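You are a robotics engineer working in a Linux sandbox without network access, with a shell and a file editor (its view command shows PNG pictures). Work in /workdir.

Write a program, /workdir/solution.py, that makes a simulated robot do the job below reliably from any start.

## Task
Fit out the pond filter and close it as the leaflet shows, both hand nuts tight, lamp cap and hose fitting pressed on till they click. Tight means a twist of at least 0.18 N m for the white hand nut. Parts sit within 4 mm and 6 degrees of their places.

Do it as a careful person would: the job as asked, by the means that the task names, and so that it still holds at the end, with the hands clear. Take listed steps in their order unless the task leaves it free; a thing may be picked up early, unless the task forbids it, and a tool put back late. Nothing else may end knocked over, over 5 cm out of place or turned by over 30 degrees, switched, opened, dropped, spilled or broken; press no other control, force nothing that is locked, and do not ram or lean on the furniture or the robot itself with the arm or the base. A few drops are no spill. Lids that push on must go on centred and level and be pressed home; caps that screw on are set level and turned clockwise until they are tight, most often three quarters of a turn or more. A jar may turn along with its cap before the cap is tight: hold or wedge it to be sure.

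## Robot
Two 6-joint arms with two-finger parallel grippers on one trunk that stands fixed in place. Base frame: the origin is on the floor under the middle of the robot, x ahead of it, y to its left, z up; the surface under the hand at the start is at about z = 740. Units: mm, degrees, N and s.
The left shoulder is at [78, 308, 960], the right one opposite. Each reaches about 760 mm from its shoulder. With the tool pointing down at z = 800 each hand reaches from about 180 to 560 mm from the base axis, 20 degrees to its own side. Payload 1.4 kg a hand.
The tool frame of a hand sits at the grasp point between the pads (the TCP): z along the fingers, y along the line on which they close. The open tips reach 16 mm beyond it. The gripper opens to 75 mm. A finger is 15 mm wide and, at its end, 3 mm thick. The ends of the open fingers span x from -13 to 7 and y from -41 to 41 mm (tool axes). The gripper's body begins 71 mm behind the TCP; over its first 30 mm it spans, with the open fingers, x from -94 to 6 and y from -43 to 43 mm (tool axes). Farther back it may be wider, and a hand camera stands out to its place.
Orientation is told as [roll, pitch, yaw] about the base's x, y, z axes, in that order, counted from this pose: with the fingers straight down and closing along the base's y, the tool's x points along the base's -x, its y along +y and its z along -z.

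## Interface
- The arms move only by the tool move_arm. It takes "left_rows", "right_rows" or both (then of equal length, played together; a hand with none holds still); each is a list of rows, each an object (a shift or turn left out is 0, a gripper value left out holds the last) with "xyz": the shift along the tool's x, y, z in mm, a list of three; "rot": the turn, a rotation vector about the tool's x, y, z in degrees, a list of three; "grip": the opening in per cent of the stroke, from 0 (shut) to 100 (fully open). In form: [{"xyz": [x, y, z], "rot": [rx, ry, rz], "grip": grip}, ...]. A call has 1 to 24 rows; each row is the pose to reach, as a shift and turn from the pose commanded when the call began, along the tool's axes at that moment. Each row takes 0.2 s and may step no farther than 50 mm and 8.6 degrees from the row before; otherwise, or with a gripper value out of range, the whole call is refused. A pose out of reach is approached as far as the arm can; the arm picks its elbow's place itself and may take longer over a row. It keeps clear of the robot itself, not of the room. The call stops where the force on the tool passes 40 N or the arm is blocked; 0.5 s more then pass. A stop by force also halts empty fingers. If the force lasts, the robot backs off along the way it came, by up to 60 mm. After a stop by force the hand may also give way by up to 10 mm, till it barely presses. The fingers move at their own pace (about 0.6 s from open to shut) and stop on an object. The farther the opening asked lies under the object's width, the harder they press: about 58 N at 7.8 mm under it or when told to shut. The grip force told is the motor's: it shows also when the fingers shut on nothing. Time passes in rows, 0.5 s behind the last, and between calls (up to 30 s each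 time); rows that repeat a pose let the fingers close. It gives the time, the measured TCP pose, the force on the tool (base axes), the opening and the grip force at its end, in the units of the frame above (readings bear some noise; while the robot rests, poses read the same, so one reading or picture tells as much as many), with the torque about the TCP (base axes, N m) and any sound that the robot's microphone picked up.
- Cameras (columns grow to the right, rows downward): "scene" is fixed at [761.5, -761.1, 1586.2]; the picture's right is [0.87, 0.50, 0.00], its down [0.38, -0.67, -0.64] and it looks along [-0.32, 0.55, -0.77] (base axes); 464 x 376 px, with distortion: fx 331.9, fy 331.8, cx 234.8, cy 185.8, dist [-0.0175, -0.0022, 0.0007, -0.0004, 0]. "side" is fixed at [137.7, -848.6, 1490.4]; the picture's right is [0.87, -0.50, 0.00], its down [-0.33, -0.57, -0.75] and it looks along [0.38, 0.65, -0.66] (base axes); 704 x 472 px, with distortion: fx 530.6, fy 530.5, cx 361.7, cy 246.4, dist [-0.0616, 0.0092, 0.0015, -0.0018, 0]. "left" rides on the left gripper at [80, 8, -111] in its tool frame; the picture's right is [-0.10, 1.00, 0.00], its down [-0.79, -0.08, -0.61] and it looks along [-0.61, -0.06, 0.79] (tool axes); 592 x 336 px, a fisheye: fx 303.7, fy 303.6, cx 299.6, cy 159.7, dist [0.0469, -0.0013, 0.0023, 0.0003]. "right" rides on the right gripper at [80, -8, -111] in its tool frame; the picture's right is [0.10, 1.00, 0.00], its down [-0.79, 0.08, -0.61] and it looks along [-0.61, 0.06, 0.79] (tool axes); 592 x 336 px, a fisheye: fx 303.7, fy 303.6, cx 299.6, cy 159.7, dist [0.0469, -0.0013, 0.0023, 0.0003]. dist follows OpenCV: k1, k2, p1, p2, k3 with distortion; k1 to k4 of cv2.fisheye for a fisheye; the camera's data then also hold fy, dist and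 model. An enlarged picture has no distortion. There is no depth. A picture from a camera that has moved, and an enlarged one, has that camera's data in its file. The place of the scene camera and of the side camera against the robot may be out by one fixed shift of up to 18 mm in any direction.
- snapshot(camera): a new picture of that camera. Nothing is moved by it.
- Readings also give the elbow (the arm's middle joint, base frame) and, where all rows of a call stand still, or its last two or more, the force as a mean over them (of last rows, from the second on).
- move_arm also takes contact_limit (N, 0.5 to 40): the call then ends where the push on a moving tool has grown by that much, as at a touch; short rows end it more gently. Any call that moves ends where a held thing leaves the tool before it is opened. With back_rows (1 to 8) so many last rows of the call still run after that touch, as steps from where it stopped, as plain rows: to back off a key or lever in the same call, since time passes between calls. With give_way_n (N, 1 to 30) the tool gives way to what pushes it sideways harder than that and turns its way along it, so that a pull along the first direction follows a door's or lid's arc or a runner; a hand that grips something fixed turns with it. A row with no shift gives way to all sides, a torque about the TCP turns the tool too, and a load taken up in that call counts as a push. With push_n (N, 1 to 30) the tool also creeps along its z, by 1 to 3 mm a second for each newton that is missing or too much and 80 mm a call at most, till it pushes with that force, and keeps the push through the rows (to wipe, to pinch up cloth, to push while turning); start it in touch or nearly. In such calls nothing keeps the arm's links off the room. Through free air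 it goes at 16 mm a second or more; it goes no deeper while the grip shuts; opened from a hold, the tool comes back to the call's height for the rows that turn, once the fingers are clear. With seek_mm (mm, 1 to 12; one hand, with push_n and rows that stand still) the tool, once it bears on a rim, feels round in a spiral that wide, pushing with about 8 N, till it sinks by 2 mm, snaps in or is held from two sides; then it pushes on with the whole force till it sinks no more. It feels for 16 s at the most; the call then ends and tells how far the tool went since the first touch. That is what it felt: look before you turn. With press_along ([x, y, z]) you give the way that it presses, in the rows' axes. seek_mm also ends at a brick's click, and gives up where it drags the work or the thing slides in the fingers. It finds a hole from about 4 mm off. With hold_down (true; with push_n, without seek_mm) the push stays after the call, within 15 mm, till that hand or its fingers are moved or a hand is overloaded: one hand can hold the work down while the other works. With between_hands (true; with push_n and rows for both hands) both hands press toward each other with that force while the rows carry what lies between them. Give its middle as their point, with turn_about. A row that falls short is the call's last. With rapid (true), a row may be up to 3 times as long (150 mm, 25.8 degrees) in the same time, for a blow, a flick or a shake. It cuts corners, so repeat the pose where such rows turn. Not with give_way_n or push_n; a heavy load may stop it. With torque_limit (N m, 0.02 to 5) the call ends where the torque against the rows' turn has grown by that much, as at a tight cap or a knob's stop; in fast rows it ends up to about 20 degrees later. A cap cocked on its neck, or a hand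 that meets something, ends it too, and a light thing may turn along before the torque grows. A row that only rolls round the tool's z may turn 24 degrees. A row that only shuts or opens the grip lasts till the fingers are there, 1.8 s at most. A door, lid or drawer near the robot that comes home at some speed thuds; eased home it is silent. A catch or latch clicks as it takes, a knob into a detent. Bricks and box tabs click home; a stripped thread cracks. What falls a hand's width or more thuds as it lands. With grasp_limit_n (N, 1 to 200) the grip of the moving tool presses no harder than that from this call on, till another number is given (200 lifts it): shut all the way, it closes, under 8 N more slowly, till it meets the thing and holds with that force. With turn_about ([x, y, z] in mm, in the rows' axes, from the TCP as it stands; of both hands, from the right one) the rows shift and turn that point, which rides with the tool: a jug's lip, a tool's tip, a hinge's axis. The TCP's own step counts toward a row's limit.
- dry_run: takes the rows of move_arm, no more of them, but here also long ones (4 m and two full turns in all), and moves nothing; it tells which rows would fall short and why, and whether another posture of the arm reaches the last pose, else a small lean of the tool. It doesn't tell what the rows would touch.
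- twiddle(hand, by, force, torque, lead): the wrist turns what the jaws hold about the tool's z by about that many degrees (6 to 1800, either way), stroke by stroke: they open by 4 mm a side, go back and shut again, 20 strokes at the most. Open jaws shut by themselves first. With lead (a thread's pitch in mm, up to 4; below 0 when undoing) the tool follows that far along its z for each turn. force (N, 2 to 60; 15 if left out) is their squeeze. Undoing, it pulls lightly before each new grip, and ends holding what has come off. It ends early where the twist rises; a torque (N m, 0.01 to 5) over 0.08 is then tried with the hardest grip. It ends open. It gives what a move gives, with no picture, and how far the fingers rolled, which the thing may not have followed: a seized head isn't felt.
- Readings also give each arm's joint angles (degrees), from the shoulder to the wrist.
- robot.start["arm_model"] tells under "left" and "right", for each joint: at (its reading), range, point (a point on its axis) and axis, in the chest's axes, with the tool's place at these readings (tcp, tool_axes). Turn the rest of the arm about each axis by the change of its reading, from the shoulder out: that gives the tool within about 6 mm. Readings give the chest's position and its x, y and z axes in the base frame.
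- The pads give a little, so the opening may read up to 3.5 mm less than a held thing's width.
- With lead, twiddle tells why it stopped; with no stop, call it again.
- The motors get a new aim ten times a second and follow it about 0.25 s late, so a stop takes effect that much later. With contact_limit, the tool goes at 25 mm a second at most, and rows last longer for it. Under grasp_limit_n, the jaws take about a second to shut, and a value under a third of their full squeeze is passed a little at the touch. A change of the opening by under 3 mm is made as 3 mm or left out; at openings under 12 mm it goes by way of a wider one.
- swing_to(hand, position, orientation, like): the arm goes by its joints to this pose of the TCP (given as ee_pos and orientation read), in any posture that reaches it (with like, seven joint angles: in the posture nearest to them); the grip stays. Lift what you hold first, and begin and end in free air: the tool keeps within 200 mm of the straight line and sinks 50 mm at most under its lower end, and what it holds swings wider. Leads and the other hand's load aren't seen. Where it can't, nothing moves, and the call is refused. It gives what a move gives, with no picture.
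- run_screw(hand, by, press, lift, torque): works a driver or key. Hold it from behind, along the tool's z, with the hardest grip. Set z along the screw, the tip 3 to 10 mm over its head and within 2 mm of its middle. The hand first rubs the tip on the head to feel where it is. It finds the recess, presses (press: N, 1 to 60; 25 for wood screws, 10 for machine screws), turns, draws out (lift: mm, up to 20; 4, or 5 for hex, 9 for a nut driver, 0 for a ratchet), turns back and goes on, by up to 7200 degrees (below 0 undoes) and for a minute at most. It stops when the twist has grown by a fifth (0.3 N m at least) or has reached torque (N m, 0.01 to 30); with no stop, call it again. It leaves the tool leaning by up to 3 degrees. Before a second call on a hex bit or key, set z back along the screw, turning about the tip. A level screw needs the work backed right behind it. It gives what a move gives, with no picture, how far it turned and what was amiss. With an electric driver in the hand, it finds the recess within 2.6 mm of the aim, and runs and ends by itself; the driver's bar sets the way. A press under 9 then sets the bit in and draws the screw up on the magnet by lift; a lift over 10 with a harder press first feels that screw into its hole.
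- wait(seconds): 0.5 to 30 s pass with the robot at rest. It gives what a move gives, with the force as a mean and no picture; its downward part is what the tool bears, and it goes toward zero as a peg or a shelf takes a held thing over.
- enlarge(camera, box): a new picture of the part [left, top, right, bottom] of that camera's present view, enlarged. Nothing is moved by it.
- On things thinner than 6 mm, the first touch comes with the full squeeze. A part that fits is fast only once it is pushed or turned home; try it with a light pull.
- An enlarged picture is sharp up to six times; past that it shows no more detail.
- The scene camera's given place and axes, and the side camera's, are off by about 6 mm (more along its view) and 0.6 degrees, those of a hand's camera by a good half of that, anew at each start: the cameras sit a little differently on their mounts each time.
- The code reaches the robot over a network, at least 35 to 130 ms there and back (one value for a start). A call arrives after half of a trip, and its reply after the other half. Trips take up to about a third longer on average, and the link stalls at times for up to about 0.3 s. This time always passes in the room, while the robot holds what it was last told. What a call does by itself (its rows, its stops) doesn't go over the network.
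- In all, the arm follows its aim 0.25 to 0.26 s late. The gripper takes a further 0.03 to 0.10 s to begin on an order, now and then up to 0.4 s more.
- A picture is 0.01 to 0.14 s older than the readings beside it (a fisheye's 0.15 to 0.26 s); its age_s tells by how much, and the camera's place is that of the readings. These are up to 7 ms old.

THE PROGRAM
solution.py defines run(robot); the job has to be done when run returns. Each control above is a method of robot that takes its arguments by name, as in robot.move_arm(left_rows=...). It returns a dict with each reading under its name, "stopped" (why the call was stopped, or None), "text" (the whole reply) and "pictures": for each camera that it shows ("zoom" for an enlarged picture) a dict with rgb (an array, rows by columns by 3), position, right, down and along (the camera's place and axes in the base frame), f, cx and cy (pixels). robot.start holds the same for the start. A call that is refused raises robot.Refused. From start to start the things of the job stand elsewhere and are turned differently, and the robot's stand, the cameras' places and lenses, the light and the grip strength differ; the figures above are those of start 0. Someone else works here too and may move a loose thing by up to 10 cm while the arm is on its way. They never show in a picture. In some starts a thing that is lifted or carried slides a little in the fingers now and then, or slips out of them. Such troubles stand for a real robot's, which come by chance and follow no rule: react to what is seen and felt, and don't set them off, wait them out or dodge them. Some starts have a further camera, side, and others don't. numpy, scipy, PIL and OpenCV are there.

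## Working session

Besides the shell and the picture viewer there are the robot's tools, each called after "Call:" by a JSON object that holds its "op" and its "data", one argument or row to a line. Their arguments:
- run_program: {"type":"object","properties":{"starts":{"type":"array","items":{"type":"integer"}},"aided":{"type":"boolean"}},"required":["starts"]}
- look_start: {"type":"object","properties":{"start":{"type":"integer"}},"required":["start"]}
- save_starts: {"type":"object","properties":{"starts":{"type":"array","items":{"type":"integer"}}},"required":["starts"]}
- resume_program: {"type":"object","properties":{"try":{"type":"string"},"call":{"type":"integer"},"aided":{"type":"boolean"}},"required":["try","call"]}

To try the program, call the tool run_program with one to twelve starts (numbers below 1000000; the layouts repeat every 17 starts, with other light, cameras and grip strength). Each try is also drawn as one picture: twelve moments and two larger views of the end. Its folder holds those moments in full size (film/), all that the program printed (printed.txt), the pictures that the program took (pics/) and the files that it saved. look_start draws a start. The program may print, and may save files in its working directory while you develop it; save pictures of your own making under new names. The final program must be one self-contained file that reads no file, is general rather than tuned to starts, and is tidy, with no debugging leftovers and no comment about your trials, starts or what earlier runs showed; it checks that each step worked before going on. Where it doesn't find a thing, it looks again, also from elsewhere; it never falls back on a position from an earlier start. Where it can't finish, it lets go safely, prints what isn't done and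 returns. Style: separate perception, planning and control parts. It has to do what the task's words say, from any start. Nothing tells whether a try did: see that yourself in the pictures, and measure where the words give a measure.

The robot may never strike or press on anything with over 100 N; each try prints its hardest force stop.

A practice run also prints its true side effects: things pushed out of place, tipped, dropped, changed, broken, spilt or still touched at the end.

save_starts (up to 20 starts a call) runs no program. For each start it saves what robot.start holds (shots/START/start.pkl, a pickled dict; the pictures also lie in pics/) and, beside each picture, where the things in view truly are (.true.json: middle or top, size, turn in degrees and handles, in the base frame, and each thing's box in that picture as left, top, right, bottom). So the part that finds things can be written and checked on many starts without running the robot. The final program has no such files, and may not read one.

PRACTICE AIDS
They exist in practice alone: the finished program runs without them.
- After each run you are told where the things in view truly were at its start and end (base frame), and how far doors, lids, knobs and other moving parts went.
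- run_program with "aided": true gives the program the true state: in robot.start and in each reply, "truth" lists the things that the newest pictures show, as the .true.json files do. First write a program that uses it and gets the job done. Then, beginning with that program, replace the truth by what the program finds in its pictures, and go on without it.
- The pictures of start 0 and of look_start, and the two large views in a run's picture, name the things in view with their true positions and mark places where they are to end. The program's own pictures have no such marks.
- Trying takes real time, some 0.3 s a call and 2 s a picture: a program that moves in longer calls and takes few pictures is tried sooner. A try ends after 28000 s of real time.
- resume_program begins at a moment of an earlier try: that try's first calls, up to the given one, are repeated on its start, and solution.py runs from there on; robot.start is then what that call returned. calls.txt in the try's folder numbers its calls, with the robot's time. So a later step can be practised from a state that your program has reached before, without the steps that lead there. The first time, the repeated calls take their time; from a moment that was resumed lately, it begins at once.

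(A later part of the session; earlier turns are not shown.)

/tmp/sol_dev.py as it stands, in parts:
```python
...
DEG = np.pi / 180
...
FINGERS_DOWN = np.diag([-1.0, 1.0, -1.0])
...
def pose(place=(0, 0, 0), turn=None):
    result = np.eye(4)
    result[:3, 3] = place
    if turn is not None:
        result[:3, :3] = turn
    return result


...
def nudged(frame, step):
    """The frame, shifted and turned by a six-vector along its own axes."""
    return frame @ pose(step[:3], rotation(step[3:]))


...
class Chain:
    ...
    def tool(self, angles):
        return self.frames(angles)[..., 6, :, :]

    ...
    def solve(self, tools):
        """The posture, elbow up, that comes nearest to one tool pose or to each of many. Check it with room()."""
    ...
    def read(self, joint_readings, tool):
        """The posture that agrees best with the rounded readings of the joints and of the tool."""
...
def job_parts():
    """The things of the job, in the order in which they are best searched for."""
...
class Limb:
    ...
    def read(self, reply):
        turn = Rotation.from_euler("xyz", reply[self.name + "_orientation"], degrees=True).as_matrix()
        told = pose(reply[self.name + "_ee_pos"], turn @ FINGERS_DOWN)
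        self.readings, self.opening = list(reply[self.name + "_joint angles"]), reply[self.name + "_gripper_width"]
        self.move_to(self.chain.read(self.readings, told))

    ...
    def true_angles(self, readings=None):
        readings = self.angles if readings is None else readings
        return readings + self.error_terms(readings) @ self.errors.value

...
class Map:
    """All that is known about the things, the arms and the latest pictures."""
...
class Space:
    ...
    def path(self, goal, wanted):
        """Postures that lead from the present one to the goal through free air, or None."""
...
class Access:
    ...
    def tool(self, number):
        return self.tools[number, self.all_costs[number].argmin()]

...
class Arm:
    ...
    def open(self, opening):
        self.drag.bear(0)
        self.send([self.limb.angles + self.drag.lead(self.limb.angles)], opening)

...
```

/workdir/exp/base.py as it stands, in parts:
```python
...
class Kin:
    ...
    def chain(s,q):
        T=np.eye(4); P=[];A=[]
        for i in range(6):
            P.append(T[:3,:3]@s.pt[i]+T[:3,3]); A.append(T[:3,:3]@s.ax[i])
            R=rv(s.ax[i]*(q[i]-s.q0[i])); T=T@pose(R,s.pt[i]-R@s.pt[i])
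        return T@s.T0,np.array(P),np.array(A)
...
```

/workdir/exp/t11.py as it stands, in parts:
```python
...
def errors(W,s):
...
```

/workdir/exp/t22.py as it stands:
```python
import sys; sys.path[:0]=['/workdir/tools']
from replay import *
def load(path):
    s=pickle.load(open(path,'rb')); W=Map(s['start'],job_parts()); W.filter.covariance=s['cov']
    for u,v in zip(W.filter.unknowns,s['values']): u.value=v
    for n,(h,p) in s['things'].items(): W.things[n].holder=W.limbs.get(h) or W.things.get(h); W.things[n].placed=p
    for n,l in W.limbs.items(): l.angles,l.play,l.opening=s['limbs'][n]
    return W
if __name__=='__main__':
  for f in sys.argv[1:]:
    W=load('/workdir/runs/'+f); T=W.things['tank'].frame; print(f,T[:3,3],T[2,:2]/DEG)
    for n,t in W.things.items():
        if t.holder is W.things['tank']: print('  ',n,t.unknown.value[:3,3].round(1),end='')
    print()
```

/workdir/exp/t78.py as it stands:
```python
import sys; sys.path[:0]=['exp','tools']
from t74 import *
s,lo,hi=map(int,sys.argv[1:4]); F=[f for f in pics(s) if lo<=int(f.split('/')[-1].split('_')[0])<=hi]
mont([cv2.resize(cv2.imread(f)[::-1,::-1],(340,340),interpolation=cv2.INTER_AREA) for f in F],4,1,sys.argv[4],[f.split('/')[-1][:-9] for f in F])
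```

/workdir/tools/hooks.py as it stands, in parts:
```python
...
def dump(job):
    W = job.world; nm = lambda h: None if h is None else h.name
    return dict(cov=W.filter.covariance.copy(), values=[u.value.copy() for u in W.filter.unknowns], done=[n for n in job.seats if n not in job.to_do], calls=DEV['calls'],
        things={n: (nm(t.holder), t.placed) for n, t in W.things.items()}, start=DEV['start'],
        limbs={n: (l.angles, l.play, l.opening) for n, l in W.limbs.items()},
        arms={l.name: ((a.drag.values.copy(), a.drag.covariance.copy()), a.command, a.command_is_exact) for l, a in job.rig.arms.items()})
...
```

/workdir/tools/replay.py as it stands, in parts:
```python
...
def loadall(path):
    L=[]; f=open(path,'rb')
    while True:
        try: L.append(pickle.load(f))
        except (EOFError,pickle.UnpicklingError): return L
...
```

```bash
cd /workdir; sed -n '/BEGIN white divider/,$p' runs/041_start107/log.txt | cut -c1-330 | head -120; cat exp/t68.py
```

```text
  74   158 == BEGIN white divider cpu 46
  74   158   route [('right', [410.0, 2.0, 747.0], 7)] 5.57
  74   158   leg right Style(reserve=1, gap=5, cramped=False, swivel=0)
  78   167    track r white divider sup 1.00 mer 1.00 n 250  [-2.7  1.4  0.3] [0.4 0.1 0. ]
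  80   170    track r white divider sup 0.97 mer 0.97 n 255  [-1.3  0.7  0.2] [0.2 0.  0.1]
  80   170   settle [-1.  -1.  -0.4 -0.2  0.  -0.1]
  81   172   settle [-0.8 -0.7 -0.4 -0.2 -0.  -0. ]
  83   174    track r white divider sup 0.92 mer 0.92 n 256  [-1.3  0.7  0.8] [ 0.3  0.2 -0.1]
  83   174   settle [-2.3 -2.6 -0.7 -0.   0.2 -0.1]
  84   176   settle [ 0.1  0.6 -0.6  0.5 -0.1 -0.1]
  85   178   shut 3.4 4
  90   192    track r tank sup 0.88 mer 0.88 n 541  [-3.1 -0.1  1.4] [0.  0.3 0.2]
  90   192    track r white divider sup 0.97 mer 0.97 n 146  [-0.2  0.   0.5] [0.6 0.1 0.1]
  91   192    track l tank sup 0.92 mer 0.92 n 284  [ 2.3  0.5 -0.7] [-0.  -0.1  0.1]
  91   192    track l white divider sup 0.99 mer 0.99 n 211  [-0.3 -1.8 -0.3] [-0.4 -0.1  0. ]
  91   192    track r white divider sup 0.97 mer 0.97 n 146  [0.  0.1 0. ] [-0.  0. -0.]
  91   192   inspect white divider [-10.5  11.2 112.1] [ 2.1  1.5 -0.1] sd [0.2 0.2 0.2] [0.1 0.1 0.1] grip [ 0.4  0.1  0.9 -0.1 -1.  -0.2]
  92   195   settle [ 0.6 -1.5  0.9  0.2  0.2  0.1]
  93   197   settle [ 0.8 -2.1  0.3 -0.1 -0.1  0.1]
  94   198   settle [ 1.1 -3.  -1.  -0.6 -0.5  0.1]
  95   200   settle [ 1.1 -3.  -0.2 -0.4 -0.4  0. ]
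  96   202   settle [ 1.6 -4.6 -1.9 -1.  -0.9  0. ]
  97   204   settle [ 2.5 -7.4 -3.4 -1.9 -1.6  0. ]
  98   206   settle [ 2.1 -5.9  1.9 -0.5 -0.5  0. ]
  99   208   settle [ 1.9 -5.7 -1.1 -1.  -1.   0.1]
 100   210   settle [ 2.1 -6.4 -0.  -1.  -0.9  0.1]
 101   210    track r tank sup 0.90 mer 0.90 n 535  [-1.7 -0.   0.8] [-0.   0.1 -0. ]
 101   210    track r white divider sup 0.97 mer 0.97 n 150  [-0.1  0.7 -0.1] [0.4 0.  0.1]
 102   210    track l tank sup 0.92 mer 0.92 n 280  [0.1 0.4 0.1] [ 0.  -0.   0.1]
 102   210    track l white divider sup 1.00 mer 1.00 n 198  [-0.3  0.1  0.2] [ 0.5 -0.1 -0. ]
 102   210   inspect white divider [-12.5  15.4 105.5] [ 2.9  1.7 -0.1] sd [0.2 0.2 0.2] [0.1 0.1 0.1] grip [ 0.4  0.1  1.  -0.2 -1.8 -0.2]
 102   210   settle [  5.8 -20.9   0.2  -1.5  -0.8   0.2]
 103   213   settle [  5.8 -19.4   0.3  -1.4  -0.7   0.1]
 104   214   settle [  9.2 -29.6  -2.9  -2.7  -1.9   0.1]
 105   217   settle [  9.4 -29.3  -1.   -2.4  -1.6  -0. ]
 106   219   settle [ 10.2 -32.   -2.1  -2.8  -1.9   0. ]
 107   221   settle [  8.  -23.2   2.1  -1.4  -0.8  -0. ]
 108   223   settle [  6.8 -22.2  -1.8  -2.2  -1.2  -0. ]
 109   225   settle [  5.7 -19.2  -0.6  -1.7  -0.8   0. ]
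 110   227   settle [  5.6 -18.6  -0.4  -1.6  -0.7   0. ]
 111   229   dropped 100 98.52
 113   233   settle [ 2.6 -8.  -2.6 -2.  -1.8  0.2]
 114   235   settle [  3.1 -10.1  -1.2  -2.2  -2.1   0.2]
 115   237   settle [  3.5 -10.8  -4.   -2.8  -2.6   0.2]
 116   239   settle [ 2.2 -6.   2.  -0.8 -0.9  0.1]
 117   241   settle [ 0.9 -2.   2.1  0.1 -0.2  0.2]
 118   243   settle [ 0.5 -1.  -0.2 -0.1 -0.4  0.2]
 119   244   settle [ 0.5 -0.2  0.7  0.3 -0.3  0.2]
 120   244    track r tank sup 0.91 mer 0.91 n 506  [-2.3  0.9  0.5] [ 0.1  0.3 -0.3]
 120   244    track r white divider sup 0.97 mer 0.97 n 141  [ 0.   0.4 -0.1] [0.2 0.  0. ]
 121   244    track l tank sup 0.92 mer 0.92 n 270  [ 0.7 -0.   0.1] [-0. -0.  0.]
 121   244    track l white divider sup 0.99 mer 0.99 n 202  [-0.4  2.1  0.1] [ 1.6 -0.1 -0.1]
 121   244   inspect white divider [ -2.1   2.8 103.6] [ 1.9  0.6 -0.2] sd [0.2 0.2 0.2] [0.1 0.1 0.1] grip [ 0.3  0.1  1.1 -0.2 -3.6 -0.2]
 121   244   settle [ 0.7 -3.3  0.8 -0.8 -0.1  0.3]
 122   247   settle [ 2.4 -9.9 -1.9 -1.8 -0.9  0.4]
 123   249   settle [  4.2 -16.2  -1.   -2.   -1.    0.4]
 124   251   settle [  3.9 -13.2   1.2  -1.5  -0.6   0.4]
 125   253   settle [ 3.5 -9.9  0.2 -1.5 -0.7  0.2]
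 126   254   settle [  5.  -14.8  -1.2  -2.1  -1.2   0.2]
 127   256   settle [  5.  -14.5  -0.3  -1.8  -1.    0.3]
 128   258   settle [  5.  -14.5  -1.1  -2.   -1.2   0.3]
 129   260   settle [ 3.6 -8.6  0.8 -1.3 -0.6  0.2]
 130   262   dropped 100 95.91
 130   262   settle [ 4.  -0.5 -0.3 -0.7 -0.2  0.1]
 131   264   settle [ 0.3  0.2 -0.1 -0.1  0.2  0.2]
 132   264    track r tank sup 0.90 mer 0.90 n 496  [ 0.2 -2.3 -1.2] [-0.3 -0.1 -0.1]
 132   264    track r white divider sup 0.72 mer 0.72 n 143  [ 0.   0.3 -0. ] [0.3 0.1 0.1]
 133   264    track l tank sup 0.91 mer 0.91 n 264  [0.2 0.  0.1] [-0. -0.  0.]
 133   264    track l white divider sup 0.73 mer 0.73 n 202  [ 0.2  2.7 -0.5] [ 1.6 -0.  -0. ]
 133   264   inspect white divider [-1.5  4.3 96. ] [ 3.   0.3 -0.1] sd [0.2 0.2 0.2] [0.1 0.1 0.1] grip [ 0.3  0.1  1.6 -0.2 -5.5 -0.2]
 133   264   settle [ 0.7 -1.  -0.3 -1.6  0.2  0.2]
 134   267   settle [ 2.6 -0.6 -0.7 -1.1 -0.5  0.2]
 135   268   settle [ 2.  -0.8 -0.7 -1.1 -0.4  0.1]
 136   270   settle [ 0.1  0.1 -0.7 -0.9 -0.3  0. ]
 137   272   dropped 89 94.52
 138   274   settle [ 0.   0.1 -0.4 -0.8 -0.2 -0.1]
 139   274    track r tank sup 0.92 mer 0.92 n 479  [-0.9 -0.8  0. ] [0.  0.  0.1]
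 139   274    track r white divider sup 0.78 mer 0.78 n 137  [-0.  -0.1  0. ] [0.2 0.1 0.1]
 140   274    track l tank sup 0.90 mer 0.90 n 260  [ 0.1  0.1 -0. ] [-0. -0.  0.]
 140   274    track l white divider sup 0.81 mer 0.81 n 202  [-0.   2.8 -0.4] [ 1.7 -0.  -0.1]
 140   274   inspect white divider [-0.5  3.6 96. ] [ 3.7  0.8 -0. ] sd [0.2 0.2 0.2] [0.1 0.1 0.1] grip [ 0.4  0.1  1.9 -0.3 -7.3 -0.2]
 140   274   settle [-1.5 -0.8 -0.3 -2.1 -0.2  0.1]
 142   278   wake True [ 0.1  0.1 -0.6 -0.2 -0.2  0.1]
 142   278   trouble the arm does not get there
 145   281   wake True [ 0.  -0.1  0.2 -0.6 -0.1 -0. ]
 148   284   wake True [-0.1 -0.1  0.2 -0.6 -0.1 -0. ]
 151   287   wake True [-0.1 -0.2  0.3 -0.6 -0.1  0. ]
import sys; sys.path[:0]=['/workdir/tools']
from replay import *
L=loadall('/workdir/runs/%s/replies.pkl'%sys.argv[1])
for i in range(int(sys.argv[2]),int(sys.argv[3])):
    n,k,r=L[i]
    if n=='enlarge': print(i,'pic',k['camera']); continue
    h='left' if 'left_rows' in k or k.get('hand')=='left' else 'right'
    print(i,h,len(k.get(h+'_rows',[])),'rows',r[h+'_ee_pos'],r[h+'_orientation'],'F',r.get(h+'_mean force',r[h+'_wrist_force']),'w',r[h+'_gripper_width'])
```

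View /workdir/runs/041_start107/film.png

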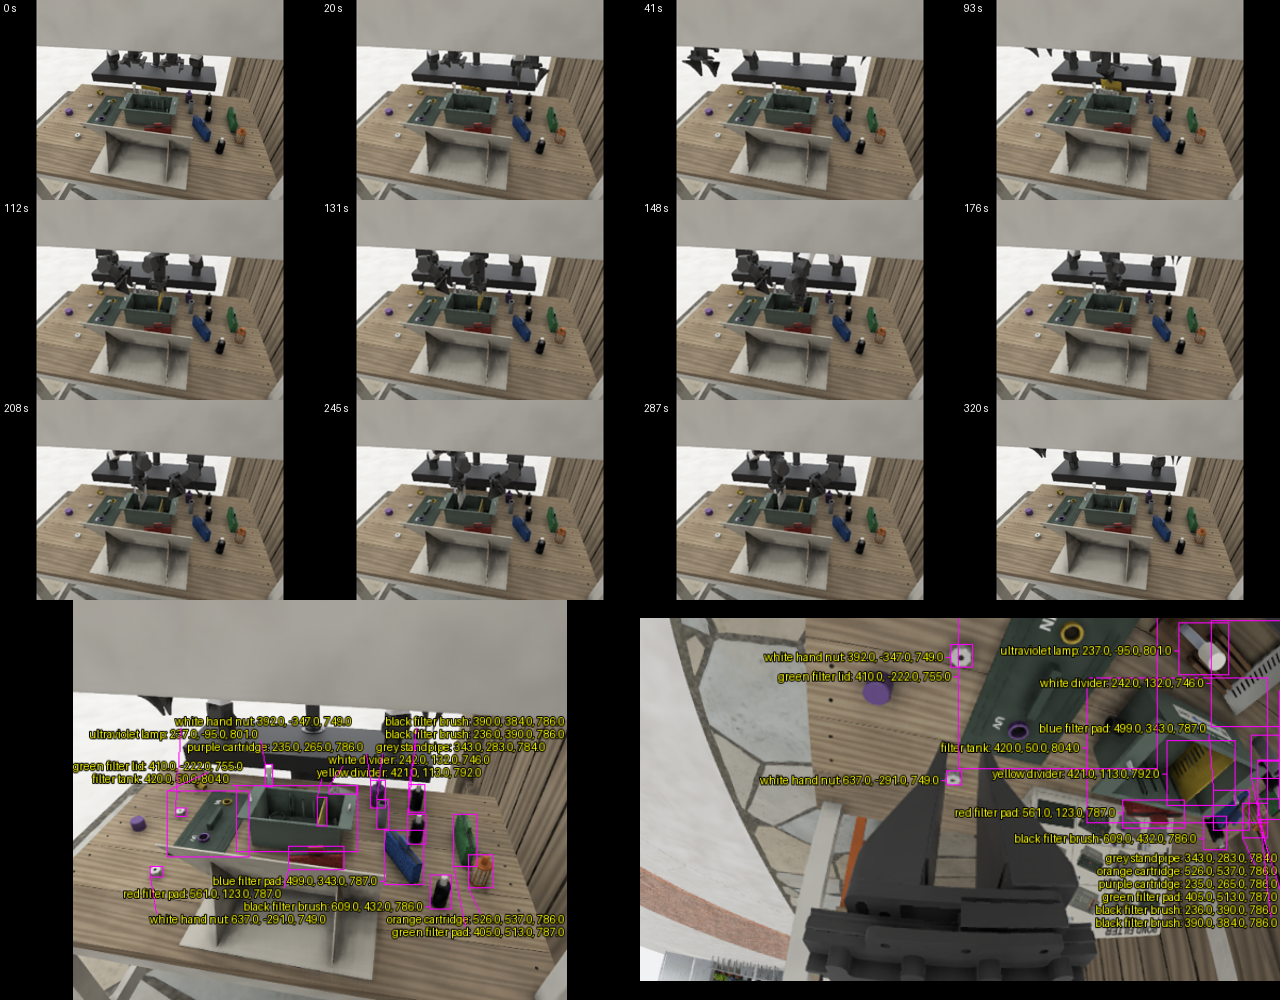

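```bash
cd /workdir; cat > exp/t80.py <<'EOF'
import sys; sys.path[:0]=['/workdir/tools']
from replay import *
np.set_printoptions(precision=1,suppress=True,linewidth=220)
run,lo,hi=sys.argv[1],int(sys.argv[2]),int(sys.argv[3]); h=sys.argv[4]
L=loadall('/workdir/runs/%s/replies.pkl'%run); W=Map(L[0][2],job_parts()); l=W.limbs[h]; c=l.chain; cmd=c.tool(l.angles)
for i,(n,k,r) in enumerate(L[1:hi],1):
    if n=='enlarge': continue
    l.read(r); txt=[x for x in r['text'].split('\n') if not x.startswith(('left','right','time_s','chest'))]
    if n=='swing_to' and k['hand']==h: cmd=c.tool(l.angles)
    elif h+'_rows' in k:
        row=k[h+'_rows'][-1]; cmd=nudged(cmd,np.r_[row['xyz'],np.array(row['rot'])*DEG])
        if r['stopped']: cmd=c.tool(l.angles)
    else: continue
    if i>=lo: print(i,n[:5],len(k.get(h+'_rows',[])),'q',l.angles/DEG,'cmd-q',(c.solve(cmd)-l.angles)/DEG,'F',np.array(r.get(h+'_mean force',r[h+'_wrist_force'])).round(),' '.join(txt)[:160])
print(c.limits.T/DEG)
EOF
python3 exp/t80.py 041_start107 1 152 right; sed -n '1,/BEGIN white divider/p' runs/041_start107/log.txt | grep -v "track\|merits" | cut -c1-160
```

```text
13 swing 0 q [ 45.5  19.1 -11.8  82.    0.9  44.2] cmd-q [ 0. -0.  0. -0.  0. -0.] F [ 0.  0. -0.] 
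14 move_ 19 q [-20.9 -11.6   8.   80.2   7.8 -29.9] cmd-q [-0.  -0.5 -0.2  0.4 -0.2 -0.2] F [0. 0. 0.] 
16 move_ 16 q [ 35.2   6.4  -4.8  83.7   2.4 -34.7] cmd-q [ 0.2  0.4 -0.9  0.3  0.4  0.1] F [-2. -2. -3.] 
18 move_ 10 q [ 30.6  30.4 -36.8  76.2   5.  -13.5] cmd-q [-0.3 -1.   0.9 -0.2  0.1 -0.4] F [4. 2. 3.] 
20 move_ 10 q [ 13.9  14.4 -18.5  73.2   0.5  -1.4] cmd-q [ 0.1  0.2 -0.8  0.6 -0.1  0.3] F [-1. -1. -0.] 
22 move_ 10 q [ -6.3  21.1 -24.   64.1   3.   -5.4] cmd-q [ 0.4 -0.7  1.1 -0.5 -0.2  0.2] F [ 2. -0.  1.] 
24 move_ 12 q [-20.7 -11.9   8.   80.5   7.9 -29.6] cmd-q [-0.2 -0.2 -0.3  0.2 -0.2 -0.4] F [ 0. -0. -0.] 
38 move_ 22 q [ 21.2  19.9   9.2  36.8  48.4 -64.3] cmd-q [ 0.3  0.  -1.  -0.3 -0.1  0.6] F [-2. -1. -1.] 
76 move_ 14 q [ 58.1  26.4   2.2  49.1   3.7 -23.7] cmd-q [-0.   0.2  1.1 -0.2  0.   0.3] F [1. 2. 0.] 
79 move_ 6 q [ 58.2  27.3   5.8  44.9   4.3 -22.8] cmd-q [ 0.1 -0.1  0.1  0.1 -0.   0.3] F [ 0.  1. -0.] 
81 move_ 5 q [ 58.1  27.3   5.8  45.1   4.4 -22.8] cmd-q [ 0.1 -0.1 -0.2  0.5 -0.1  0.1] F [-0.  0.  1.] 
82 move_ 8 q [ 58.4  30.1   8.7  39.1   4.  -22.6] cmd-q [ 0.  -0.6  0.6  0.1  0.1  0.1] F [ 1. -0.  0.] 
84 move_ 5 q [ 58.4  30.1   8.8  40.2   4.  -22.7] cmd-q [ 0.1 -0.1 -0.1 -0.1 -0.   0.2] F [-0. -1.  0.] 
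85 move_ 1 q [ 58.4  30.1   8.8  40.2   4.  -22.7] cmd-q [ 0.  -0.  -0.1 -0.1  0.   0.1] F [-1. -1.  0.] 
86 move_ 8 q [ 58.4  26.5   4.1  49.3   3.9 -22.8] cmd-q [ 0.1 -0.3 -0.9  0.1  0.1  0.2] F [ 1.  0. -1.] 
87 move_ 24 q [ 40.   52.8 -55.8  80.8  -3.7  40.2] cmd-q [-0.4  0.9 -0.3  4.  -0.6  0.9] F [-6. -5. -4.] 
88 move_ 2 q [ 40.2  53.  -56.3  81.   -3.6  40.2] cmd-q [ 0.1 -1.2  1.   2.5  0.2  0.1] F [ 3.  2. -0.] 
92 move_ 6 q [ 40.1  52.9 -54.1  81.1  -3.5  40.1] cmd-q [-0.  -1.4  0.9  0.6  0.2 -0. ] F [4. 2. 1.] 
93 move_ 5 q [ 40.1  52.9 -54.5  81.   -3.5  40.1] cmd-q [ 0.1 -0.7  0.4  0.9  0.   0.1] F [4. 3. 0.] 
94 move_ 5 q [ 40.1  52.4 -54.6  80.6  -3.5  40.1] cmd-q [0.  0.  0.  1.6 0.1 0.1] F [-6. -5. -3.] 
95 move_ 5 q [ 40.1  52.8 -54.6  80.6  -3.5  40.1] cmd-q [ 0.  -0.5 -0.1  1.7  0.1  0.1] F [-5. -4. -4.] 
96 move_ 5 q [ 40.1  53.  -56.2  80.8  -3.5  40.1] cmd-q [ 0.1 -0.7  1.6  1.6  0.   0.1] F [3. 2. 0.] 
97 move_ 6 q [ 40.1  52.9 -57.1  80.1  -3.5  40.1] cmd-q [0.  0.2 0.9 3.5 0.1 0.1] F [-7. -5. -4.] 
98 move_ 7 q [ 40.2  54.9 -57.1  80.7  -3.5  40.1] cmd-q [ 0.  -1.2 -0.1  3.5  0.   0.1] F [3. 3. 0.] 
99 move_ 6 q [ 40.   53.3 -56.2  80.4  -3.5  40.1] cmd-q [ 0.2  0.4 -0.9  3.8  0.   0.1] F [-5. -5. -4.] 
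100 move_ 6 q [ 40.   54.2 -57.   80.6  -3.5  40.1] cmd-q [ 0.  -0.9  0.8  3.3  0.1  0.1] F [ 2.  1. -0.] 
103 move_ 6 q [ 40.1  54.2 -57.   80.7  -3.5  40.1] cmd-q [-0.  -0.4 -0.1  4.1  0.1  0.1] F [3. 2. 0.] 
104 move_ 6 q [ 40.1  53.9 -58.6  80.   -3.5  40.1] cmd-q [ 0.  -0.1  1.6  4.8  0.   0.1] F [-2. -4. -3.] 
105 move_ 7 q [ 40.2  54.4 -58.2  79.7  -3.5  40.1] cmd-q [ 0.  -0.1 -0.5  6.2  0.   0.1] F [-6. -5. -4.] 
106 move_ 7 q [ 40.2  54.7 -59.4  80.   -3.5  40.1] cmd-q [ 0.1 -0.6  1.2  5.6  0.1  0.1] F [-3. -3. -3.] 
107 move_ 7 q [ 40.2  55.5 -58.   80.5  -3.4  40.1] cmd-q [ 0.  -0.6 -1.4  6.  -0.   0.1] F [5. 5. 1.] 
108 move_ 6 q [ 40.2  53.4 -56.9  80.2  -3.7  40.1] cmd-q [ 0.   0.8 -1.1  5.5 -0.   0.1] F [-6. -6. -5.] 
109 move_ 6 q [ 40.2  53.7 -56.6  80.5  -3.7  40.1] cmd-q [ 0.1 -0.1 -0.3  4.7  0.   0.1] F [-3. -2. -2.] 
110 move_ 6 q [ 40.2  53.7 -56.5  80.6  -3.7  40.1] cmd-q [ 0.  -0.3 -0.2  4.6  0.   0.1] F [-2. -1. -3.] 
111 move_ 8 q [ 40.2  54.6 -56.   80.3  -3.7  40.1] cmd-q [ 0.1  0.6 -0.5  1.9  0.   0.1] F [-2. -2.  1.] 
112 move_ 6 q [ 40.1  54.2 -55.7  80.6  -3.7  40.1] cmd-q [ 0.2 -0.9 -0.4  1.2  0.1  0.1] F [4. 4. 0.] 
113 move_ 6 q [ 39.8  53.7 -58.   80.5  -2.9  39.9] cmd-q [ 0.1 -0.3  1.7  4.7  0.  -0. ] F [1. 1. 0.] 
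114 move_ 7 q [ 39.7  54.3 -58.   79.6  -2.8  39.9] cmd-q [ 0.1 -0.1  0.   6.4 -0.   0.1] F [-6. -5. -4.] 
115 move_ 7 q [ 39.8  54.1 -59.6  80.1  -2.8  39.9] cmd-q [-0.  -0.1  1.6  6.   0.   0.1] F [ 0.  0. -0.] 
116 move_ 8 q [ 39.9  54.8 -56.7  80.5  -2.8  40. ] cmd-q [-0.   0.3 -2.9  6.6  0.1  0. ] F [-2. -2. -3.] 
117 move_ 6 q [ 39.8  53.7 -54.7  81.3  -2.8  39.9] cmd-q [ 0.1  0.1 -2.   4.   0.   0.2] F [ 3.  1. -1.] 
118 move_ 5 q [ 39.7  52.1 -53.4  81.   -2.8  39.9] cmd-q [ 0.2  0.7 -1.4  3.2  0.   0.1] F [-5. -4. -4.] 
119 move_ 5 q [ 39.6  52.5 -53.3  81.2  -2.5  39.9] cmd-q [ 0.1 -0.4 -0.1  1.8  0.1  0.1] F [4. 3. 1.] 
122 move_ 5 q [ 39.6  52.  -54.4  81.   -2.5  39.9] cmd-q [0.1 0.2 1.1 2.8 0.1 0.1] F [-5. -5. -4.] 
123 move_ 6 q [ 39.6  53.2 -55.8  80.9  -2.6  39.9] cmd-q [ 0.  -0.4  1.4  3.8  0.1  0.1] F [-0. -1. -0.] 
124 move_ 6 q [ 39.7  53.6 -55.   80.7  -2.5  39.9] cmd-q [-0.  -0.1 -0.8  5.  -0.   0.1] F [-5. -4. -4.] 
125 move_ 6 q [ 39.8  52.9 -54.5  80.8  -2.5  39.9] cmd-q [-0.1  0.2 -0.6  4.4  0.   0.1] F [-7. -5. -4.] 
126 move_ 5 q [ 39.8  52.9 -55.5  80.7  -2.5  39.9] cmd-q [ 0.  -0.1  1.   4.1  0.   0.1] F [-6. -5. -4.] 
127 move_ 6 q [ 39.8  53.4 -55.7  80.8  -2.4  39.9] cmd-q [ 0.1 -0.   0.2  4.8 -0.   0.1] F [ 0. -1. -1.] 
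128 move_ 6 q [ 39.8  52.9 -55.3  80.6  -2.4  39.9] cmd-q [ 0.1  0.5 -0.4  5.2  0.   0.1] F [-6. -5. -4.] 
129 move_ 6 q [ 39.8  53.  -54.2  80.7  -2.4  39.9] cmd-q [-0.   0.3 -1.2  4.9  0.   0.1] F [-7. -5. -4.] 
130 move_ 7 q [ 39.8  54.3 -54.8  81.   -2.4  40. ] cmd-q [0.  0.  0.6 2.5 0.  0.1] F [4. 3. 6.] 
131 move_ 5 q [ 39.7  53.3 -52.8  81.1  -2.3  39.9] cmd-q [ 0.2  1.  -2.   4.2 -0.   0.2] F [-5. -3. -2.] 
134 move_ 5 q [ 39.2  53.3 -52.9  81.2  -1.1  39.5] cmd-q [-0.   0.1  0.   3.3  0.4 -0. ] F [-2. -2. -2.] 
135 move_ 5 q [ 39.2  53.4 -53.1  81.3  -1.2  39.4] cmd-q [0.1 0.2 0.2 3.2 0.2 0.1] F [1. 2. 2.] 
136 move_ 5 q [ 39.3  53.1 -52.5  81.4  -1.1  39.5] cmd-q [-0.   0.4  0.1  2.9  0.3  0. ] F [1. 1. 1.] 
137 move_ 8 q [ 39.4  53.3 -52.3  81.2  -1.2  39.4] cmd-q [-0.   1.8 -0.3  3.1  0.2  0.1] F [-5. -3.  2.] 
138 move_ 5 q [ 39.4  53.1 -52.5  81.4  -1.2  39.5] cmd-q [-0.   0.1  0.2  2.8  0.1  0. ] F [ 1.  1. -0.] 
141 move_ 7 q [ 38.7  53.1 -52.   81.2   0.1  38.9] cmd-q [ 0.1  2.8 -5.   6.4  0.6  0.2] F [-6. -3.  0.] 
142 swing 0 q [ 38.8  53.2 -52.6  81.   -0.1  39. ] cmd-q [ 0. -0.  0. -0. -0.  0.] F [4. 2. 3.] 
143 move_ 1 q [ 38.8  53.2 -52.5  80.9  -0.1  39. ] cmd-q [-0.   0.  -0.1  0.1 -0.  -0. ] F [3. 2. 2.] 
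144 move_ 13 q [ 38.9  53.4 -52.9  81.5  -0.   39. ] cmd-q [  0.1   4.8 -16.4   8.6  -0.2   0.2] F [4. 3. 2.] 
145 swing 0 q [ 38.9  53.3 -52.7  80.9  -0.1  39. ] cmd-q [-0. -0.  0. -0.  0. -0.] F [0. 1. 2.] 
146 move_ 1 q [ 38.9  53.3 -52.6  80.8  -0.1  39. ] cmd-q [ 0.   0.  -0.1  0.1  0.   0. ] F [0. 0. 0.] 
147 move_ 12 q [ 39.   53.4 -52.8  81.5  -0.   39. ] cmd-q [ -0.1   4.6 -15.6   8.1  -0.1   0. ] F [3. 2. 1.] 
148 swing 0 q [ 38.9  53.3 -52.6  80.9  -0.1  39. ] cmd-q [ 0. -0.  0. -0.  0.  0.] F [-0. -0.  0.] 
149 move_ 1 q [ 38.9  53.3 -52.5  80.8  -0.1  39. ] cmd-q [-0.   0.  -0.1  0.1  0.  -0. ] F [-1. -1. -1.] 
150 move_ 12 q [ 39.   53.6 -53.1  81.4  -0.   39. ] cmd-q [ -0.1   4.4 -15.3   8.1  -0.1   0.1] F [3. 2. 3.] 
151 swing 0 q [ 39.   53.4 -52.8  80.8  -0.1  39. ] cmd-q [ 0. -0.  0. -0.  0.  0.] F [1. 1. 2.] 
[[-148.   -88.   -69.2  -88.   -88.  -118. ]
 [ 173.   118.    85.    88.    88.   118. ]]
   1     1   wake True [ 0.  0. -0. -0.  0.  0.]
  13    24   wake True [0. 0. 0. 0. 0. 0.]
  24    44 == BEGIN yellow divider cpu 37
  24    44   route [('left', [413.0, 107.0, 747.0], 7)] 5.31
  24    44   leg left Style(reserve=1, gap=5, cramped=False, swivel=0)
  29    82   settle [-0.1 -1.4  0.3 -0.   0.3  0.1]
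  30    84   settle [-0.4 -0.2  0.3  0.2  0.5  0.1]
  32    87   settle [-1.3  0.1 -2.3 -0.1  0.2 -0.1]
  33    89   settle [-0.3 -0.5 -0.  -0.2 -0.1 -0.1]
  34    90   shut 3.4 4
  40   106   inspect yellow divider [  2.8   0.4 115.3] [0.1 0.3 0.2] sd [0.2 0.2 0.2] [0.1 0.1 0.1] grip [-1.3 -0.   1.1 -0.2 -0.5 -0.1]
  41   109   settle [ 0.2  1.2 -0.3  0.7 -0.2  0.1]
  42   111   settle [ 0.5  0.6 -0.2  0.5 -0.5  0. ]
  44   111   inspect yellow divider [ -1.2  -0.7 107.1] [-0.1  0.4 -0.2] sd [0.2 0.2 0.2] [0.1 0.1 0.1] grip [-1.3 -0.1  1.1 -0.2 -0.5 -0.1]
  44   111   settle [ 1.   3.3 -0.4  0.6 -0.5  0.3]
  45   114   settle [-0.1 -1.3 -0.4  0.2 -0.3  0.3]
  46   115   settle [-0.9 -0.3 -0.4  0.3 -0.1  0.4]
  47   118   dropped 100 92.59
  47   118   settle [ 0.6  0.2  0.8  1.5 -0.7  0.1]
  48   119   settle [ 0.5 -0.1  0.7  1.2 -0.7  0.1]
  49   121   settle [ 0.2 -0.   0.6  1.2 -0.6  0.1]
  50   123   settle [ 0.5 -0.1  0.8  1.2 -0.7  0.1]
  51   124   settle [ 0.4 -0.   0.7  1.2 -0.6  0.1]
  52   126   settle [ 0.1 -0.   0.7  1.2 -0.6  0.1]
  53   128   settle [ 0.4  0.1 -0.2  1.2 -0.7  0.1]
  54   129   settle [ 0.7  0.  -0.3  1.2 -0.7  0.1]
  55   131   settle [ 1.2 -0.  -0.3  1.2 -0.7  0. ]
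  57   131   inspect yellow divider [-0.   1.  96.1] [-1.1  0.7 -0.1] sd [0.2 0.2 0.2] [0.1 0.1 0.1] grip [-1.3 -0.1  1.1 -0.2 -0.4 -0.1]
  57   131   settle [ 1.8  0.3 -0.4  1.3 -0.7  0.3]
  58   134   settle [ 1.4  0.1 -0.2  0.4 -0.2  0.2]
  59   136   settle [-1.3  0.3 -0.2  0.5 -0.   0.3]
  60   138   settle [ 0.6  0.2 -0.2  0.4 -0.2  0.4]
  61   140   dropped 89 83.26
  66   150   press 6.0 [  0.4  -0.3   8.2  20.  450.   20. ] [409.7 107.4 830.7]
  67   151   seated 0.75
  69   151   inspect yellow divider [0.3 0.9 1.4] [-0.  -0.2 -0. ] sd [0.2 0.3 0.2] [0.1 0.1 0.1] grip [-1.4 -0.   0.8 -0.2 -0.1 -0.1]
  74   158   left yellow divider [0.4 0.8 1.6] [-0.2  0.2  0.4] sd [0.5 0.4 0.4] [0.2 0.3 0.3] grip 
  74   158 == BEGIN white divider cpu 46
```

```bash
cd /workdir; cat > exp/t81.py <<'EOF'
import sys; sys.path[:0]=['/workdir/tools']
from replay import *
np.set_printoptions(precision=1,suppress=True,linewidth=220)
rows=[]
for run in sorted(glob.glob('/workdir/runs/03[6789]_start*')+glob.glob('/workdir/runs/041_start*')):
    try: L=loadall(run+'/replies.pkl')
    except FileNotFoundError: continue
    if L[0][2]['time_s']>0: continue
    W=Map(L[0][2],job_parts()); cmd={h:l.chain.tool(l.angles) for h,l in W.limbs.items()}
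    for i,(n,k,r) in enumerate(L[1:],1):
        if n=='enlarge': continue
        for h,l in W.limbs.items():
            c=l.chain
            if not(h+'_rows' in k or k.get('hand')==h): continue
            q=(np.array(r[h+'_joint angles'])[c.used]*DEG-c.ZERO)*c.signs
            turn=Rotation.from_euler('xyz',r[h+'_orientation'],degrees=True).as_matrix(); told=pose(r[h+'_ee_pos'],turn@FINGERS_DOWN)
            if n=='swing_to' or r['stopped']: cmd[h]=told; continue
            row=k[h+'_rows'][-1]; cmd[h]=nudged(cmd[h],np.r_[row['xyz'],np.array(row['rot'])*DEG])
            rows.append((run[14:],i,h,q/DEG,(c.solve(cmd[h])-q)/DEG,np.array(r[h+'_wrist_torque']),'out of reach' in r['text'],r['text'] if 'out of reach' in r['text'] else ''))
pickle.dump(rows,open('/tmp/rows.pkl','wb')); print(len(rows))
Q=np.array([r[3] for r in rows]); D=np.array([r[4] for r in rows])
for lo in range(70,89): 
    m=(Q[:,3]>=lo)&(Q[:,3]<lo+1)
    if m.any(): print(lo,m.sum(),(D[m,3]>2).sum())
for r in rows:
    if r[0]=='041_start107' and r[1] in (86,87,88,105,107,141,144): print(r[:7],[l for l in r[7].split('\n') if 'reach' in l])
EOF
time python3 exp/t81.py
```

```text
18197
70 615 4
71 760 2
72 613 0
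73 426 2
74 342 0
75 243 2
76 196 0
77 235 1
78 194 0
79 175 4
80 309 27
81 224 15
82 95 0
83 82 0
84 56 0
85 16 0
86 10 0
87 5 0
('041_start107', 86, 'right', array([ 58.4,  26.5,   4.1,  49.3,   3.9, -22.8]), array([ 0.1, -0.3, -0.9,  0. ,  0.1,  0.2]), array([-0.,  0.,  0.]), False) []
('041_start107', 87, 'right', array([ 40. ,  52.8, -55.8,  80.8,  -3.7,  40.2]), array([-0.4,  0.9, -0.3,  3.9, -0.7,  0.9]), array([ 0.2, -0.1,  0.1]), False) []
('041_start107', 88, 'right', array([ 40.2,  53. , -56.3,  81. ,  -3.6,  40.2]), array([ 0.1, -1.2,  1. ,  2.5,  0.1,  0. ]), array([ 0.1, -0.1,  0. ]), False) []
('041_start107', 105, 'right', array([ 40.2,  54.4, -58.2,  79.7,  -3.5,  40.1]), array([-0. , -0.1, -0.4,  6.1,  0.1,  0.1]), array([ 0.3, -0.3,  0. ]), False) []
('041_start107', 107, 'right', array([ 40.2,  55.4, -58. ,  80.5,  -3.4,  40.1]), array([ 0. , -0.6, -1.4,  6. , -0.1,  0.1]), array([ 0.2, -0.2,  0. ]), False) []
('041_start107', 141, 'right', array([ 38.7,  53.1, -52. ,  81.2,   0.1,  38.9]), array([ 0.2,  2.8, -5. ,  6.4,  0.6,  0.1]), array([ 0.2, -0.7, -0.1]), True) ['right hand out of reach, approached as far as the arm can: row 5 (row 5: joint 4 at its end (1 is at the shoulder); short by 4.0 mm and 1.0 degrees)']
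('041_start107', 144, 'right', array([ 38.9,  53.4, -52.9,  81.5,  -0. ,  39. ]), array([  0. ,   4.8, -16.3,   8.5,  -0.3,   0.2]), array([ 0.2, -0.4,  0. ]), True) ['right hand out of reach, approached as far as the arm can: row 4 (row 4: joint 4 at its end (1 is at the shoulder); short by 7.0 mm and 0.0 degrees)']
real	0m7.644s
user	0m7.382s
sys	0m0.114s
```

```bash
cd /workdir; python3 - <<'EOF'
import pickle,numpy as np,collections
np.set_printoptions(precision=1,suppress=True,linewidth=220)
R=pickle.load(open('/tmp/rows.pkl','rb'))
seen=collections.Counter()
print('-- stuck')
for r in R:
    if r[4][3]>2 and r[3][3]>72:
        seen[r[0],r[2]]+=1
        if seen[r[0],r[2]]<3: print(r[0],r[1],r[2],r[3],r[4],r[5])
print(seen)
print('-- highest per run/arm')
best={}
for r in R:
    k=(r[0],r[2])
    if k not in best or r[3][3]>best[k][3][3]: best[k]=r
for k,r in sorted(best.items(),key=lambda e:-e[1][3][3])[:22]: print(k,r[1],r[3],r[4])
print('-- 107 right')
for r in R:
    if r[0]=='041_start107' and r[3][3]>78 and r[1]<87: print(r[:6])
print('-- roll near +-40 with q3>81.5')
for r in R:
    if r[3][3]>81.8 and 25<r[3][5]*(1 if r[2]=='right' else -1)<60 : 
        seen[r[0],r[2],1]+=1
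        if seen[r[0],r[2],1]<2: print(r[:5])
EOF
cat > exp/t82.py <<'EOF'
import sys; sys.path[:0]=['/workdir/tools','/workdir/exp']
from t22 import *
for run in sys.argv[1:]:
    W=load(sorted(glob.glob(f'/workdir/runs/{run}/state_*.pkl'),key=lambda f:int(f.split('_')[-1][:-4]))[-1])
    for n,l in W.limbs.items():
        q=np.array([40,53,-55,81,-3,40])*DEG
        print(run,n,'offset',l.errors.value[:6]/DEG,'sag',l.errors.value[6:12]/DEG,'true-read',(l.true_angles(q)-q)/DEG)
EOF
python3 exp/t82.py 041_start107; python3 exp/t78.py 107 0 0 /dev/null 2>/dev/null; ls runs/041_start107/ov | tr '\n' ' '
```

```text
-- stuck
038_start39 596 right [ 40.9  58.1 -55.5  80.3  -0.2  85.9] [ 0.2  0.8 -1.6  4.1 -0.1  0.8] [ 0.2 -0.1  0.1]
038_start39 597 right [ 40.7  58.2 -56.   80.5  -0.1  85.8] [-0.2 -1.3 -0.3  2.7  0.8 -0. ] [ 0.1 -0.1  0. ]
038_start59 741 right [ 23.6  63.7 -67.4  77.7  15.9 -79.3] [-0.  -0.1 -1.8 10.1 -0.9 -0.8] [ 0.3 -0.5 -0. ]
039_start40 471 left [ 20.1 -11.    8.5  79.9 -10.   31.7] [ 0.5 -0.8  0.   2.2  1.1  0.8] [-0.1 -0.1  0. ]
039_start45 941 right [ 40.1  59.3 -56.   80.4  11.1  88.8] [ 0.3  0.5 -0.8  4.2  1.9  1. ] [ 0.2 -0.2  0. ]
039_start45 942 right [ 39.8  59.4 -55.8  80.7  11.   88.8] [-0.1 -1.7 -0.   2.9  0.7  0. ] [ 0.2 -0.1 -0.1]
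039_start53 1089 right [  37.1   56.2  -46.    75.6   -6.6 -101.5] [0.2 5.8 3.3 2.2 4.7 0.1] [0.1 0.  0. ]
039_start53 1090 right [  37.1   56.5  -46.1   75.5   -6.5 -101.5] [ 0.1  6.9  4.3  2.6  6.  -0. ] [-0.1  0.2 -0.1]
039_start53 1150 left [ -11.4   56.8  -42.4   73.9  -11.5 -101. ] [ 0.   5.   2.7  2.1  5.8 -0. ] [-0.1 -0.   0. ]
039_start53 1151 left [ -11.3   56.9  -42.2   73.9  -11.4 -101. ] [-0.1  6.   3.2  2.5  7.3 -0. ] [0.1 0.  0. ]
041_start107 87 right [ 40.   52.8 -55.8  80.8  -3.7  40.2] [-0.4  0.9 -0.3  3.9 -0.7  0.9] [ 0.2 -0.1  0.1]
041_start107 88 right [ 40.2  53.  -56.3  81.   -3.6  40.2] [ 0.1 -1.2  1.   2.5  0.1  0. ] [ 0.1 -0.1  0. ]
Counter({('041_start107', 'right'): 39, ('038_start39', 'right'): 3, ('039_start45', 'right'): 3, ('039_start53', 'right'): 2, ('039_start53', 'left'): 2, ('038_start59', 'right'): 1, ('039_start40', 'left'): 1})
-- highest per run/arm
('039_start47', 'left') 1004 [-29.1  63.6 -67.2  87.8  -5.1  23.2] [-0.  -0.8  0.8 -0.8  0.   0.1]
('038_start41', 'right') 973 [ 46.2  36.9 -35.9  86.8 -10.4 -89.3] [ 0.2  0.1 -0.3  0.6 -0.   0.2]
('039_start40', 'left') 1257 [-37.3  55.6 -53.1  86.4   3.8 101.3] [-0.1 -1.2  2.4 -0.7  0.2  0.1]
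('039_start49', 'left') 133 [-36.2  58.8 -67.7  86.4   8.9 -37. ] [-0.1 -0.7  1.8 -1.2 -0.  -0.1]
('039_start65', 'right') 1124 [ 38.   34.1 -31.9  86.3   2.8 -65.4] [ 0.  -0.4 -0.3  0.2 -0.2 -0. ]
('038_start55', 'left') 492 [-47.   59.1 -69.   86.1  20.3 -45.7] [-0.  -1.1  2.1 -0.6  0.  -0.2]
('038_start32', 'right') 496 [ 20.   41.  -33.9  85.1   8.3 -68.3] [-0.  -0.2 -1.8  0.9 -0.2  0.1]
('038_start32', 'left') 332 [-47.6  57.9 -70.   85.   14.8 -47.4] [ 0.  -0.4  1.4 -0.2  0.2 -0.2]
('039_start52', 'left') 553 [ 23.5 -11.3   7.2  85.   -9.4  25.9] [ 0.5  0.1  0.2 -0.7 -0.2  0.9]
('038_start41', 'left') 358 [-35.6  46.9 -46.6  84.9   2.6 -36.7] [ 0.  -0.1 -0.5  0.3 -0.  -0. ]
('039_start54', 'right') 1129 [ 28.9  34.7 -31.1  84.9   8.   97.5] [ 0.1 -0.5 -0.  -0.3 -0.2  0.2]
('039_start49', 'right') 1103 [-23.2 -11.2   8.   84.6   8.7 -29.5] [ 0.3 -0.3  0.3 -0.6 -0.2  0.4]
('041_start106', 'left') 36 [-26.9  46.1 -47.3  84.5   7.9 -27.7] [ 0.6  1.3 -0.7  0.9  0.8 -0.4]
('038_start63', 'left') 4 [-35.2   7.   -5.7  84.4  -2.8  34.8] [-0.2 -0.1 -0.1 -0.4 -0.1 -0.2]
('038_start39', 'left') 169 [-26.4  43.  -37.1  84.3  -0.2  65.9] [ 0.   0.3 -2.1  0.3  0.5  0.1]
('038_start51', 'right') 445 [ 21.8  51.2 -52.6  84.3   3.6 -22. ] [-0.1 -0.1 -0.3 -0.3  0.2  0. ]
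('039_start53', 'left') 1137 [ -11.2   58.4  -56.    84.1  -11.8 -101.5] [-0.1 -0.4  0.9 -0.3  0.2  0.2]
('039_start54', 'left') 4 [-35.4   7.   -5.9  84.1  -3.2  34.7] [-0.  -0.   0.2 -0.3  0.4 -0.2]
('038_start55', 'right') 1074 [ 45.9  43.9 -39.7  84.  -26.9 -89.8] [ 0.4 -0.3 -0.2  0.2  0.9  0.3]
('039_start43', 'right') 16 [ 35.4   7.2  -5.8  84.    2.9 -34.7] [-0.1 -0.3  0.1 -0.   0.   0. ]
('039_start45', 'right') 16 [ 35.3   7.2  -5.7  84.    2.8 -34.7] [ 0.  -0.3  0.1 -0.2  0.   0.1]
('038_start39', 'right') 17 [ 35.5   6.9  -5.4  83.9   2.7 -34.5] [-0.2 -0.  -0.3  0.1  0.1 -0.1]
-- 107 right
('041_start107', 2, 'left', array([ 20.4, -11.9,   7.9,  80.7,  -7.6,  29.5]), array([ 0.6, -0.2, -0.1, -0.1, -0.1,  0.6]), array([0., 0., 0.]))
('041_start107', 4, 'left', array([-35.4,   7.3,  -5.4,  83.5,  -2.8,  34.5]), array([ 0.2, -0.4, -0.2,  0.3, -0. ,  0.2]), array([ 0., -0.,  0.]))
('041_start107', 12, 'left', array([ 21.1, -12.1,   8.1,  81. ,  -7.9,  30.5]), array([-0. , -0.1, -0.4, -0.3,  0.2, -0.2]), array([-0., -0., -0.]))
('041_start107', 14, 'right', array([-20.9, -11.6,   8. ,  80.2,   7.8, -29.9]), array([-0. , -0.5, -0.2,  0.4, -0.1, -0.2]), array([ 0., -0.,  0.]))
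('041_start107', 16, 'right', array([ 35.2,   6.4,  -4.8,  83.7,   2.4, -34.7]), array([ 0.2,  0.4, -0.8,  0.2,  0.4,  0.1]), array([-0., -0., -0.]))
('041_start107', 24, 'right', array([-20.7, -11.9,   8. ,  80.5,   7.9, -29.6]), array([-0.2, -0.2, -0.3,  0.2, -0.2, -0.5]), array([ 0.,  0., -0.]))
('041_start107', 75, 'left', array([ 22.2, -11. ,   7.3,  80.3,  -8. ,  32.3]), array([ 0.1, -0.7,  0. , -0.8,  0.3, -0. ]), array([-0.,  0.,  0.]))
-- roll near +-40 with q3>81.5
('038_start32', 143, 'left', array([-35.9,  54.5, -60.6,  83.1,   8.7, -36.5]), array([-0.1, -0.1, -0.1,  0.2,  0. , -0.2]))
('038_start39', 399, 'left', array([-36.4,  46.8, -45.5,  82. ,   5. , -33.8]), array([-0.2,  1.9, -1.3,  0.8,  2. , -0.4]))
('038_start41', 89, 'right', array([ 40.5,  51.9, -55.2,  85.5,  -6.8,  40.3]), array([ 0.1, -0.2,  0.3,  0.3,  0.2, -0.2]))
('038_start41', 335, 'left', array([-36. ,  47.3, -46.2,  84.6,   3. , -37.1]), array([ 0. ,  0.2,  0.2,  0.4,  1.1, -0.5]))
('038_start51', 101, 'right', array([ 25.1,  52.7, -57.3,  82.1,  -8.7,  40.3]), array([ 0.1, -0.1,  0.8, -0.4,  0. ,  0. ]))
('038_start55', 35, 'left', array([-26.9,  37.6, -34.7,  83.1,   7.3, -26.8]), array([-0.2,  1.7, -2.3,  1.7,  1. , -1. ]))
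('038_start63', 310, 'left', array([-26.2,  46.6, -45.6,  83.3,   2.6, -28.1]), array([-0.3,  0.8, -0.3,  0.5, -1.1, -0.5]))
('039_start49', 128, 'left', array([-36. ,  56. , -61.6,  84.3,   8.9, -37. ]), array([ 0. , -2.7,  3.2, -2.3, -0.1,  0.1]))
('039_start52', 180, 'left', array([-28.6,  40.1, -33.6,  82. ,   2.8, -41.6]), array([ 0. , -0.4,  0.3, -0.2,  0. , -0.1]))
('039_start65', 342, 'left', array([-41.5,  46.8, -48.8,  82.1,   3.2, -48.6]), array([-0.1,  0.6, -0.4,  0.9, -1. ,  0.8]))
('041_start106', 36, 'left', array([-26.9,  46.1, -47.3,  84.5,   7.9, -27.7]), array([ 0.6,  1.3, -0.7,  0.9,  0.8, -0.4]))
041_start107 left offset [-1.07 -0.59  0.58  0.6   0.25 -2.24] sag [ 0.   -0.34  0.27 -1.5  -2.02  0.  ] true-read [-1.06 -0.07  0.34  0.71  0.28 -2.23]
041_start107 right offset [-1.11 -0.25  0.75  3.64 -0.64  0.15] sag [ 0.   -0.4   0.11 -1.23 -2.19 -0.  ] true-read [-1.08  0.42  0.66  3.71 -0.65  0.23]
0003.jpg 0005.jpg 0007.jpg 0009.jpg 0011.jpg 0015.jpg 0017.jpg 0019.jpg 0021.jpg 0023.jpg 0026.jpg 0027.jpg 0029.jpg 0032.jpg 0039.jpg 0040.jpg 0043.jpg 0044.jpg 0056.jpg 0057.jpg 0068.jpg 0069.jpg 0073.jpg 0074.jpg 0077.jpg 0078.jpg 0080.jpg 0083.jpg 0090.jpg 0091.jpg 0101.jpg 0102.jpg 0120.jpg 0121.jpg 0132.jpg 0133.jpg 0139.jpg 0140.jpg 
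```

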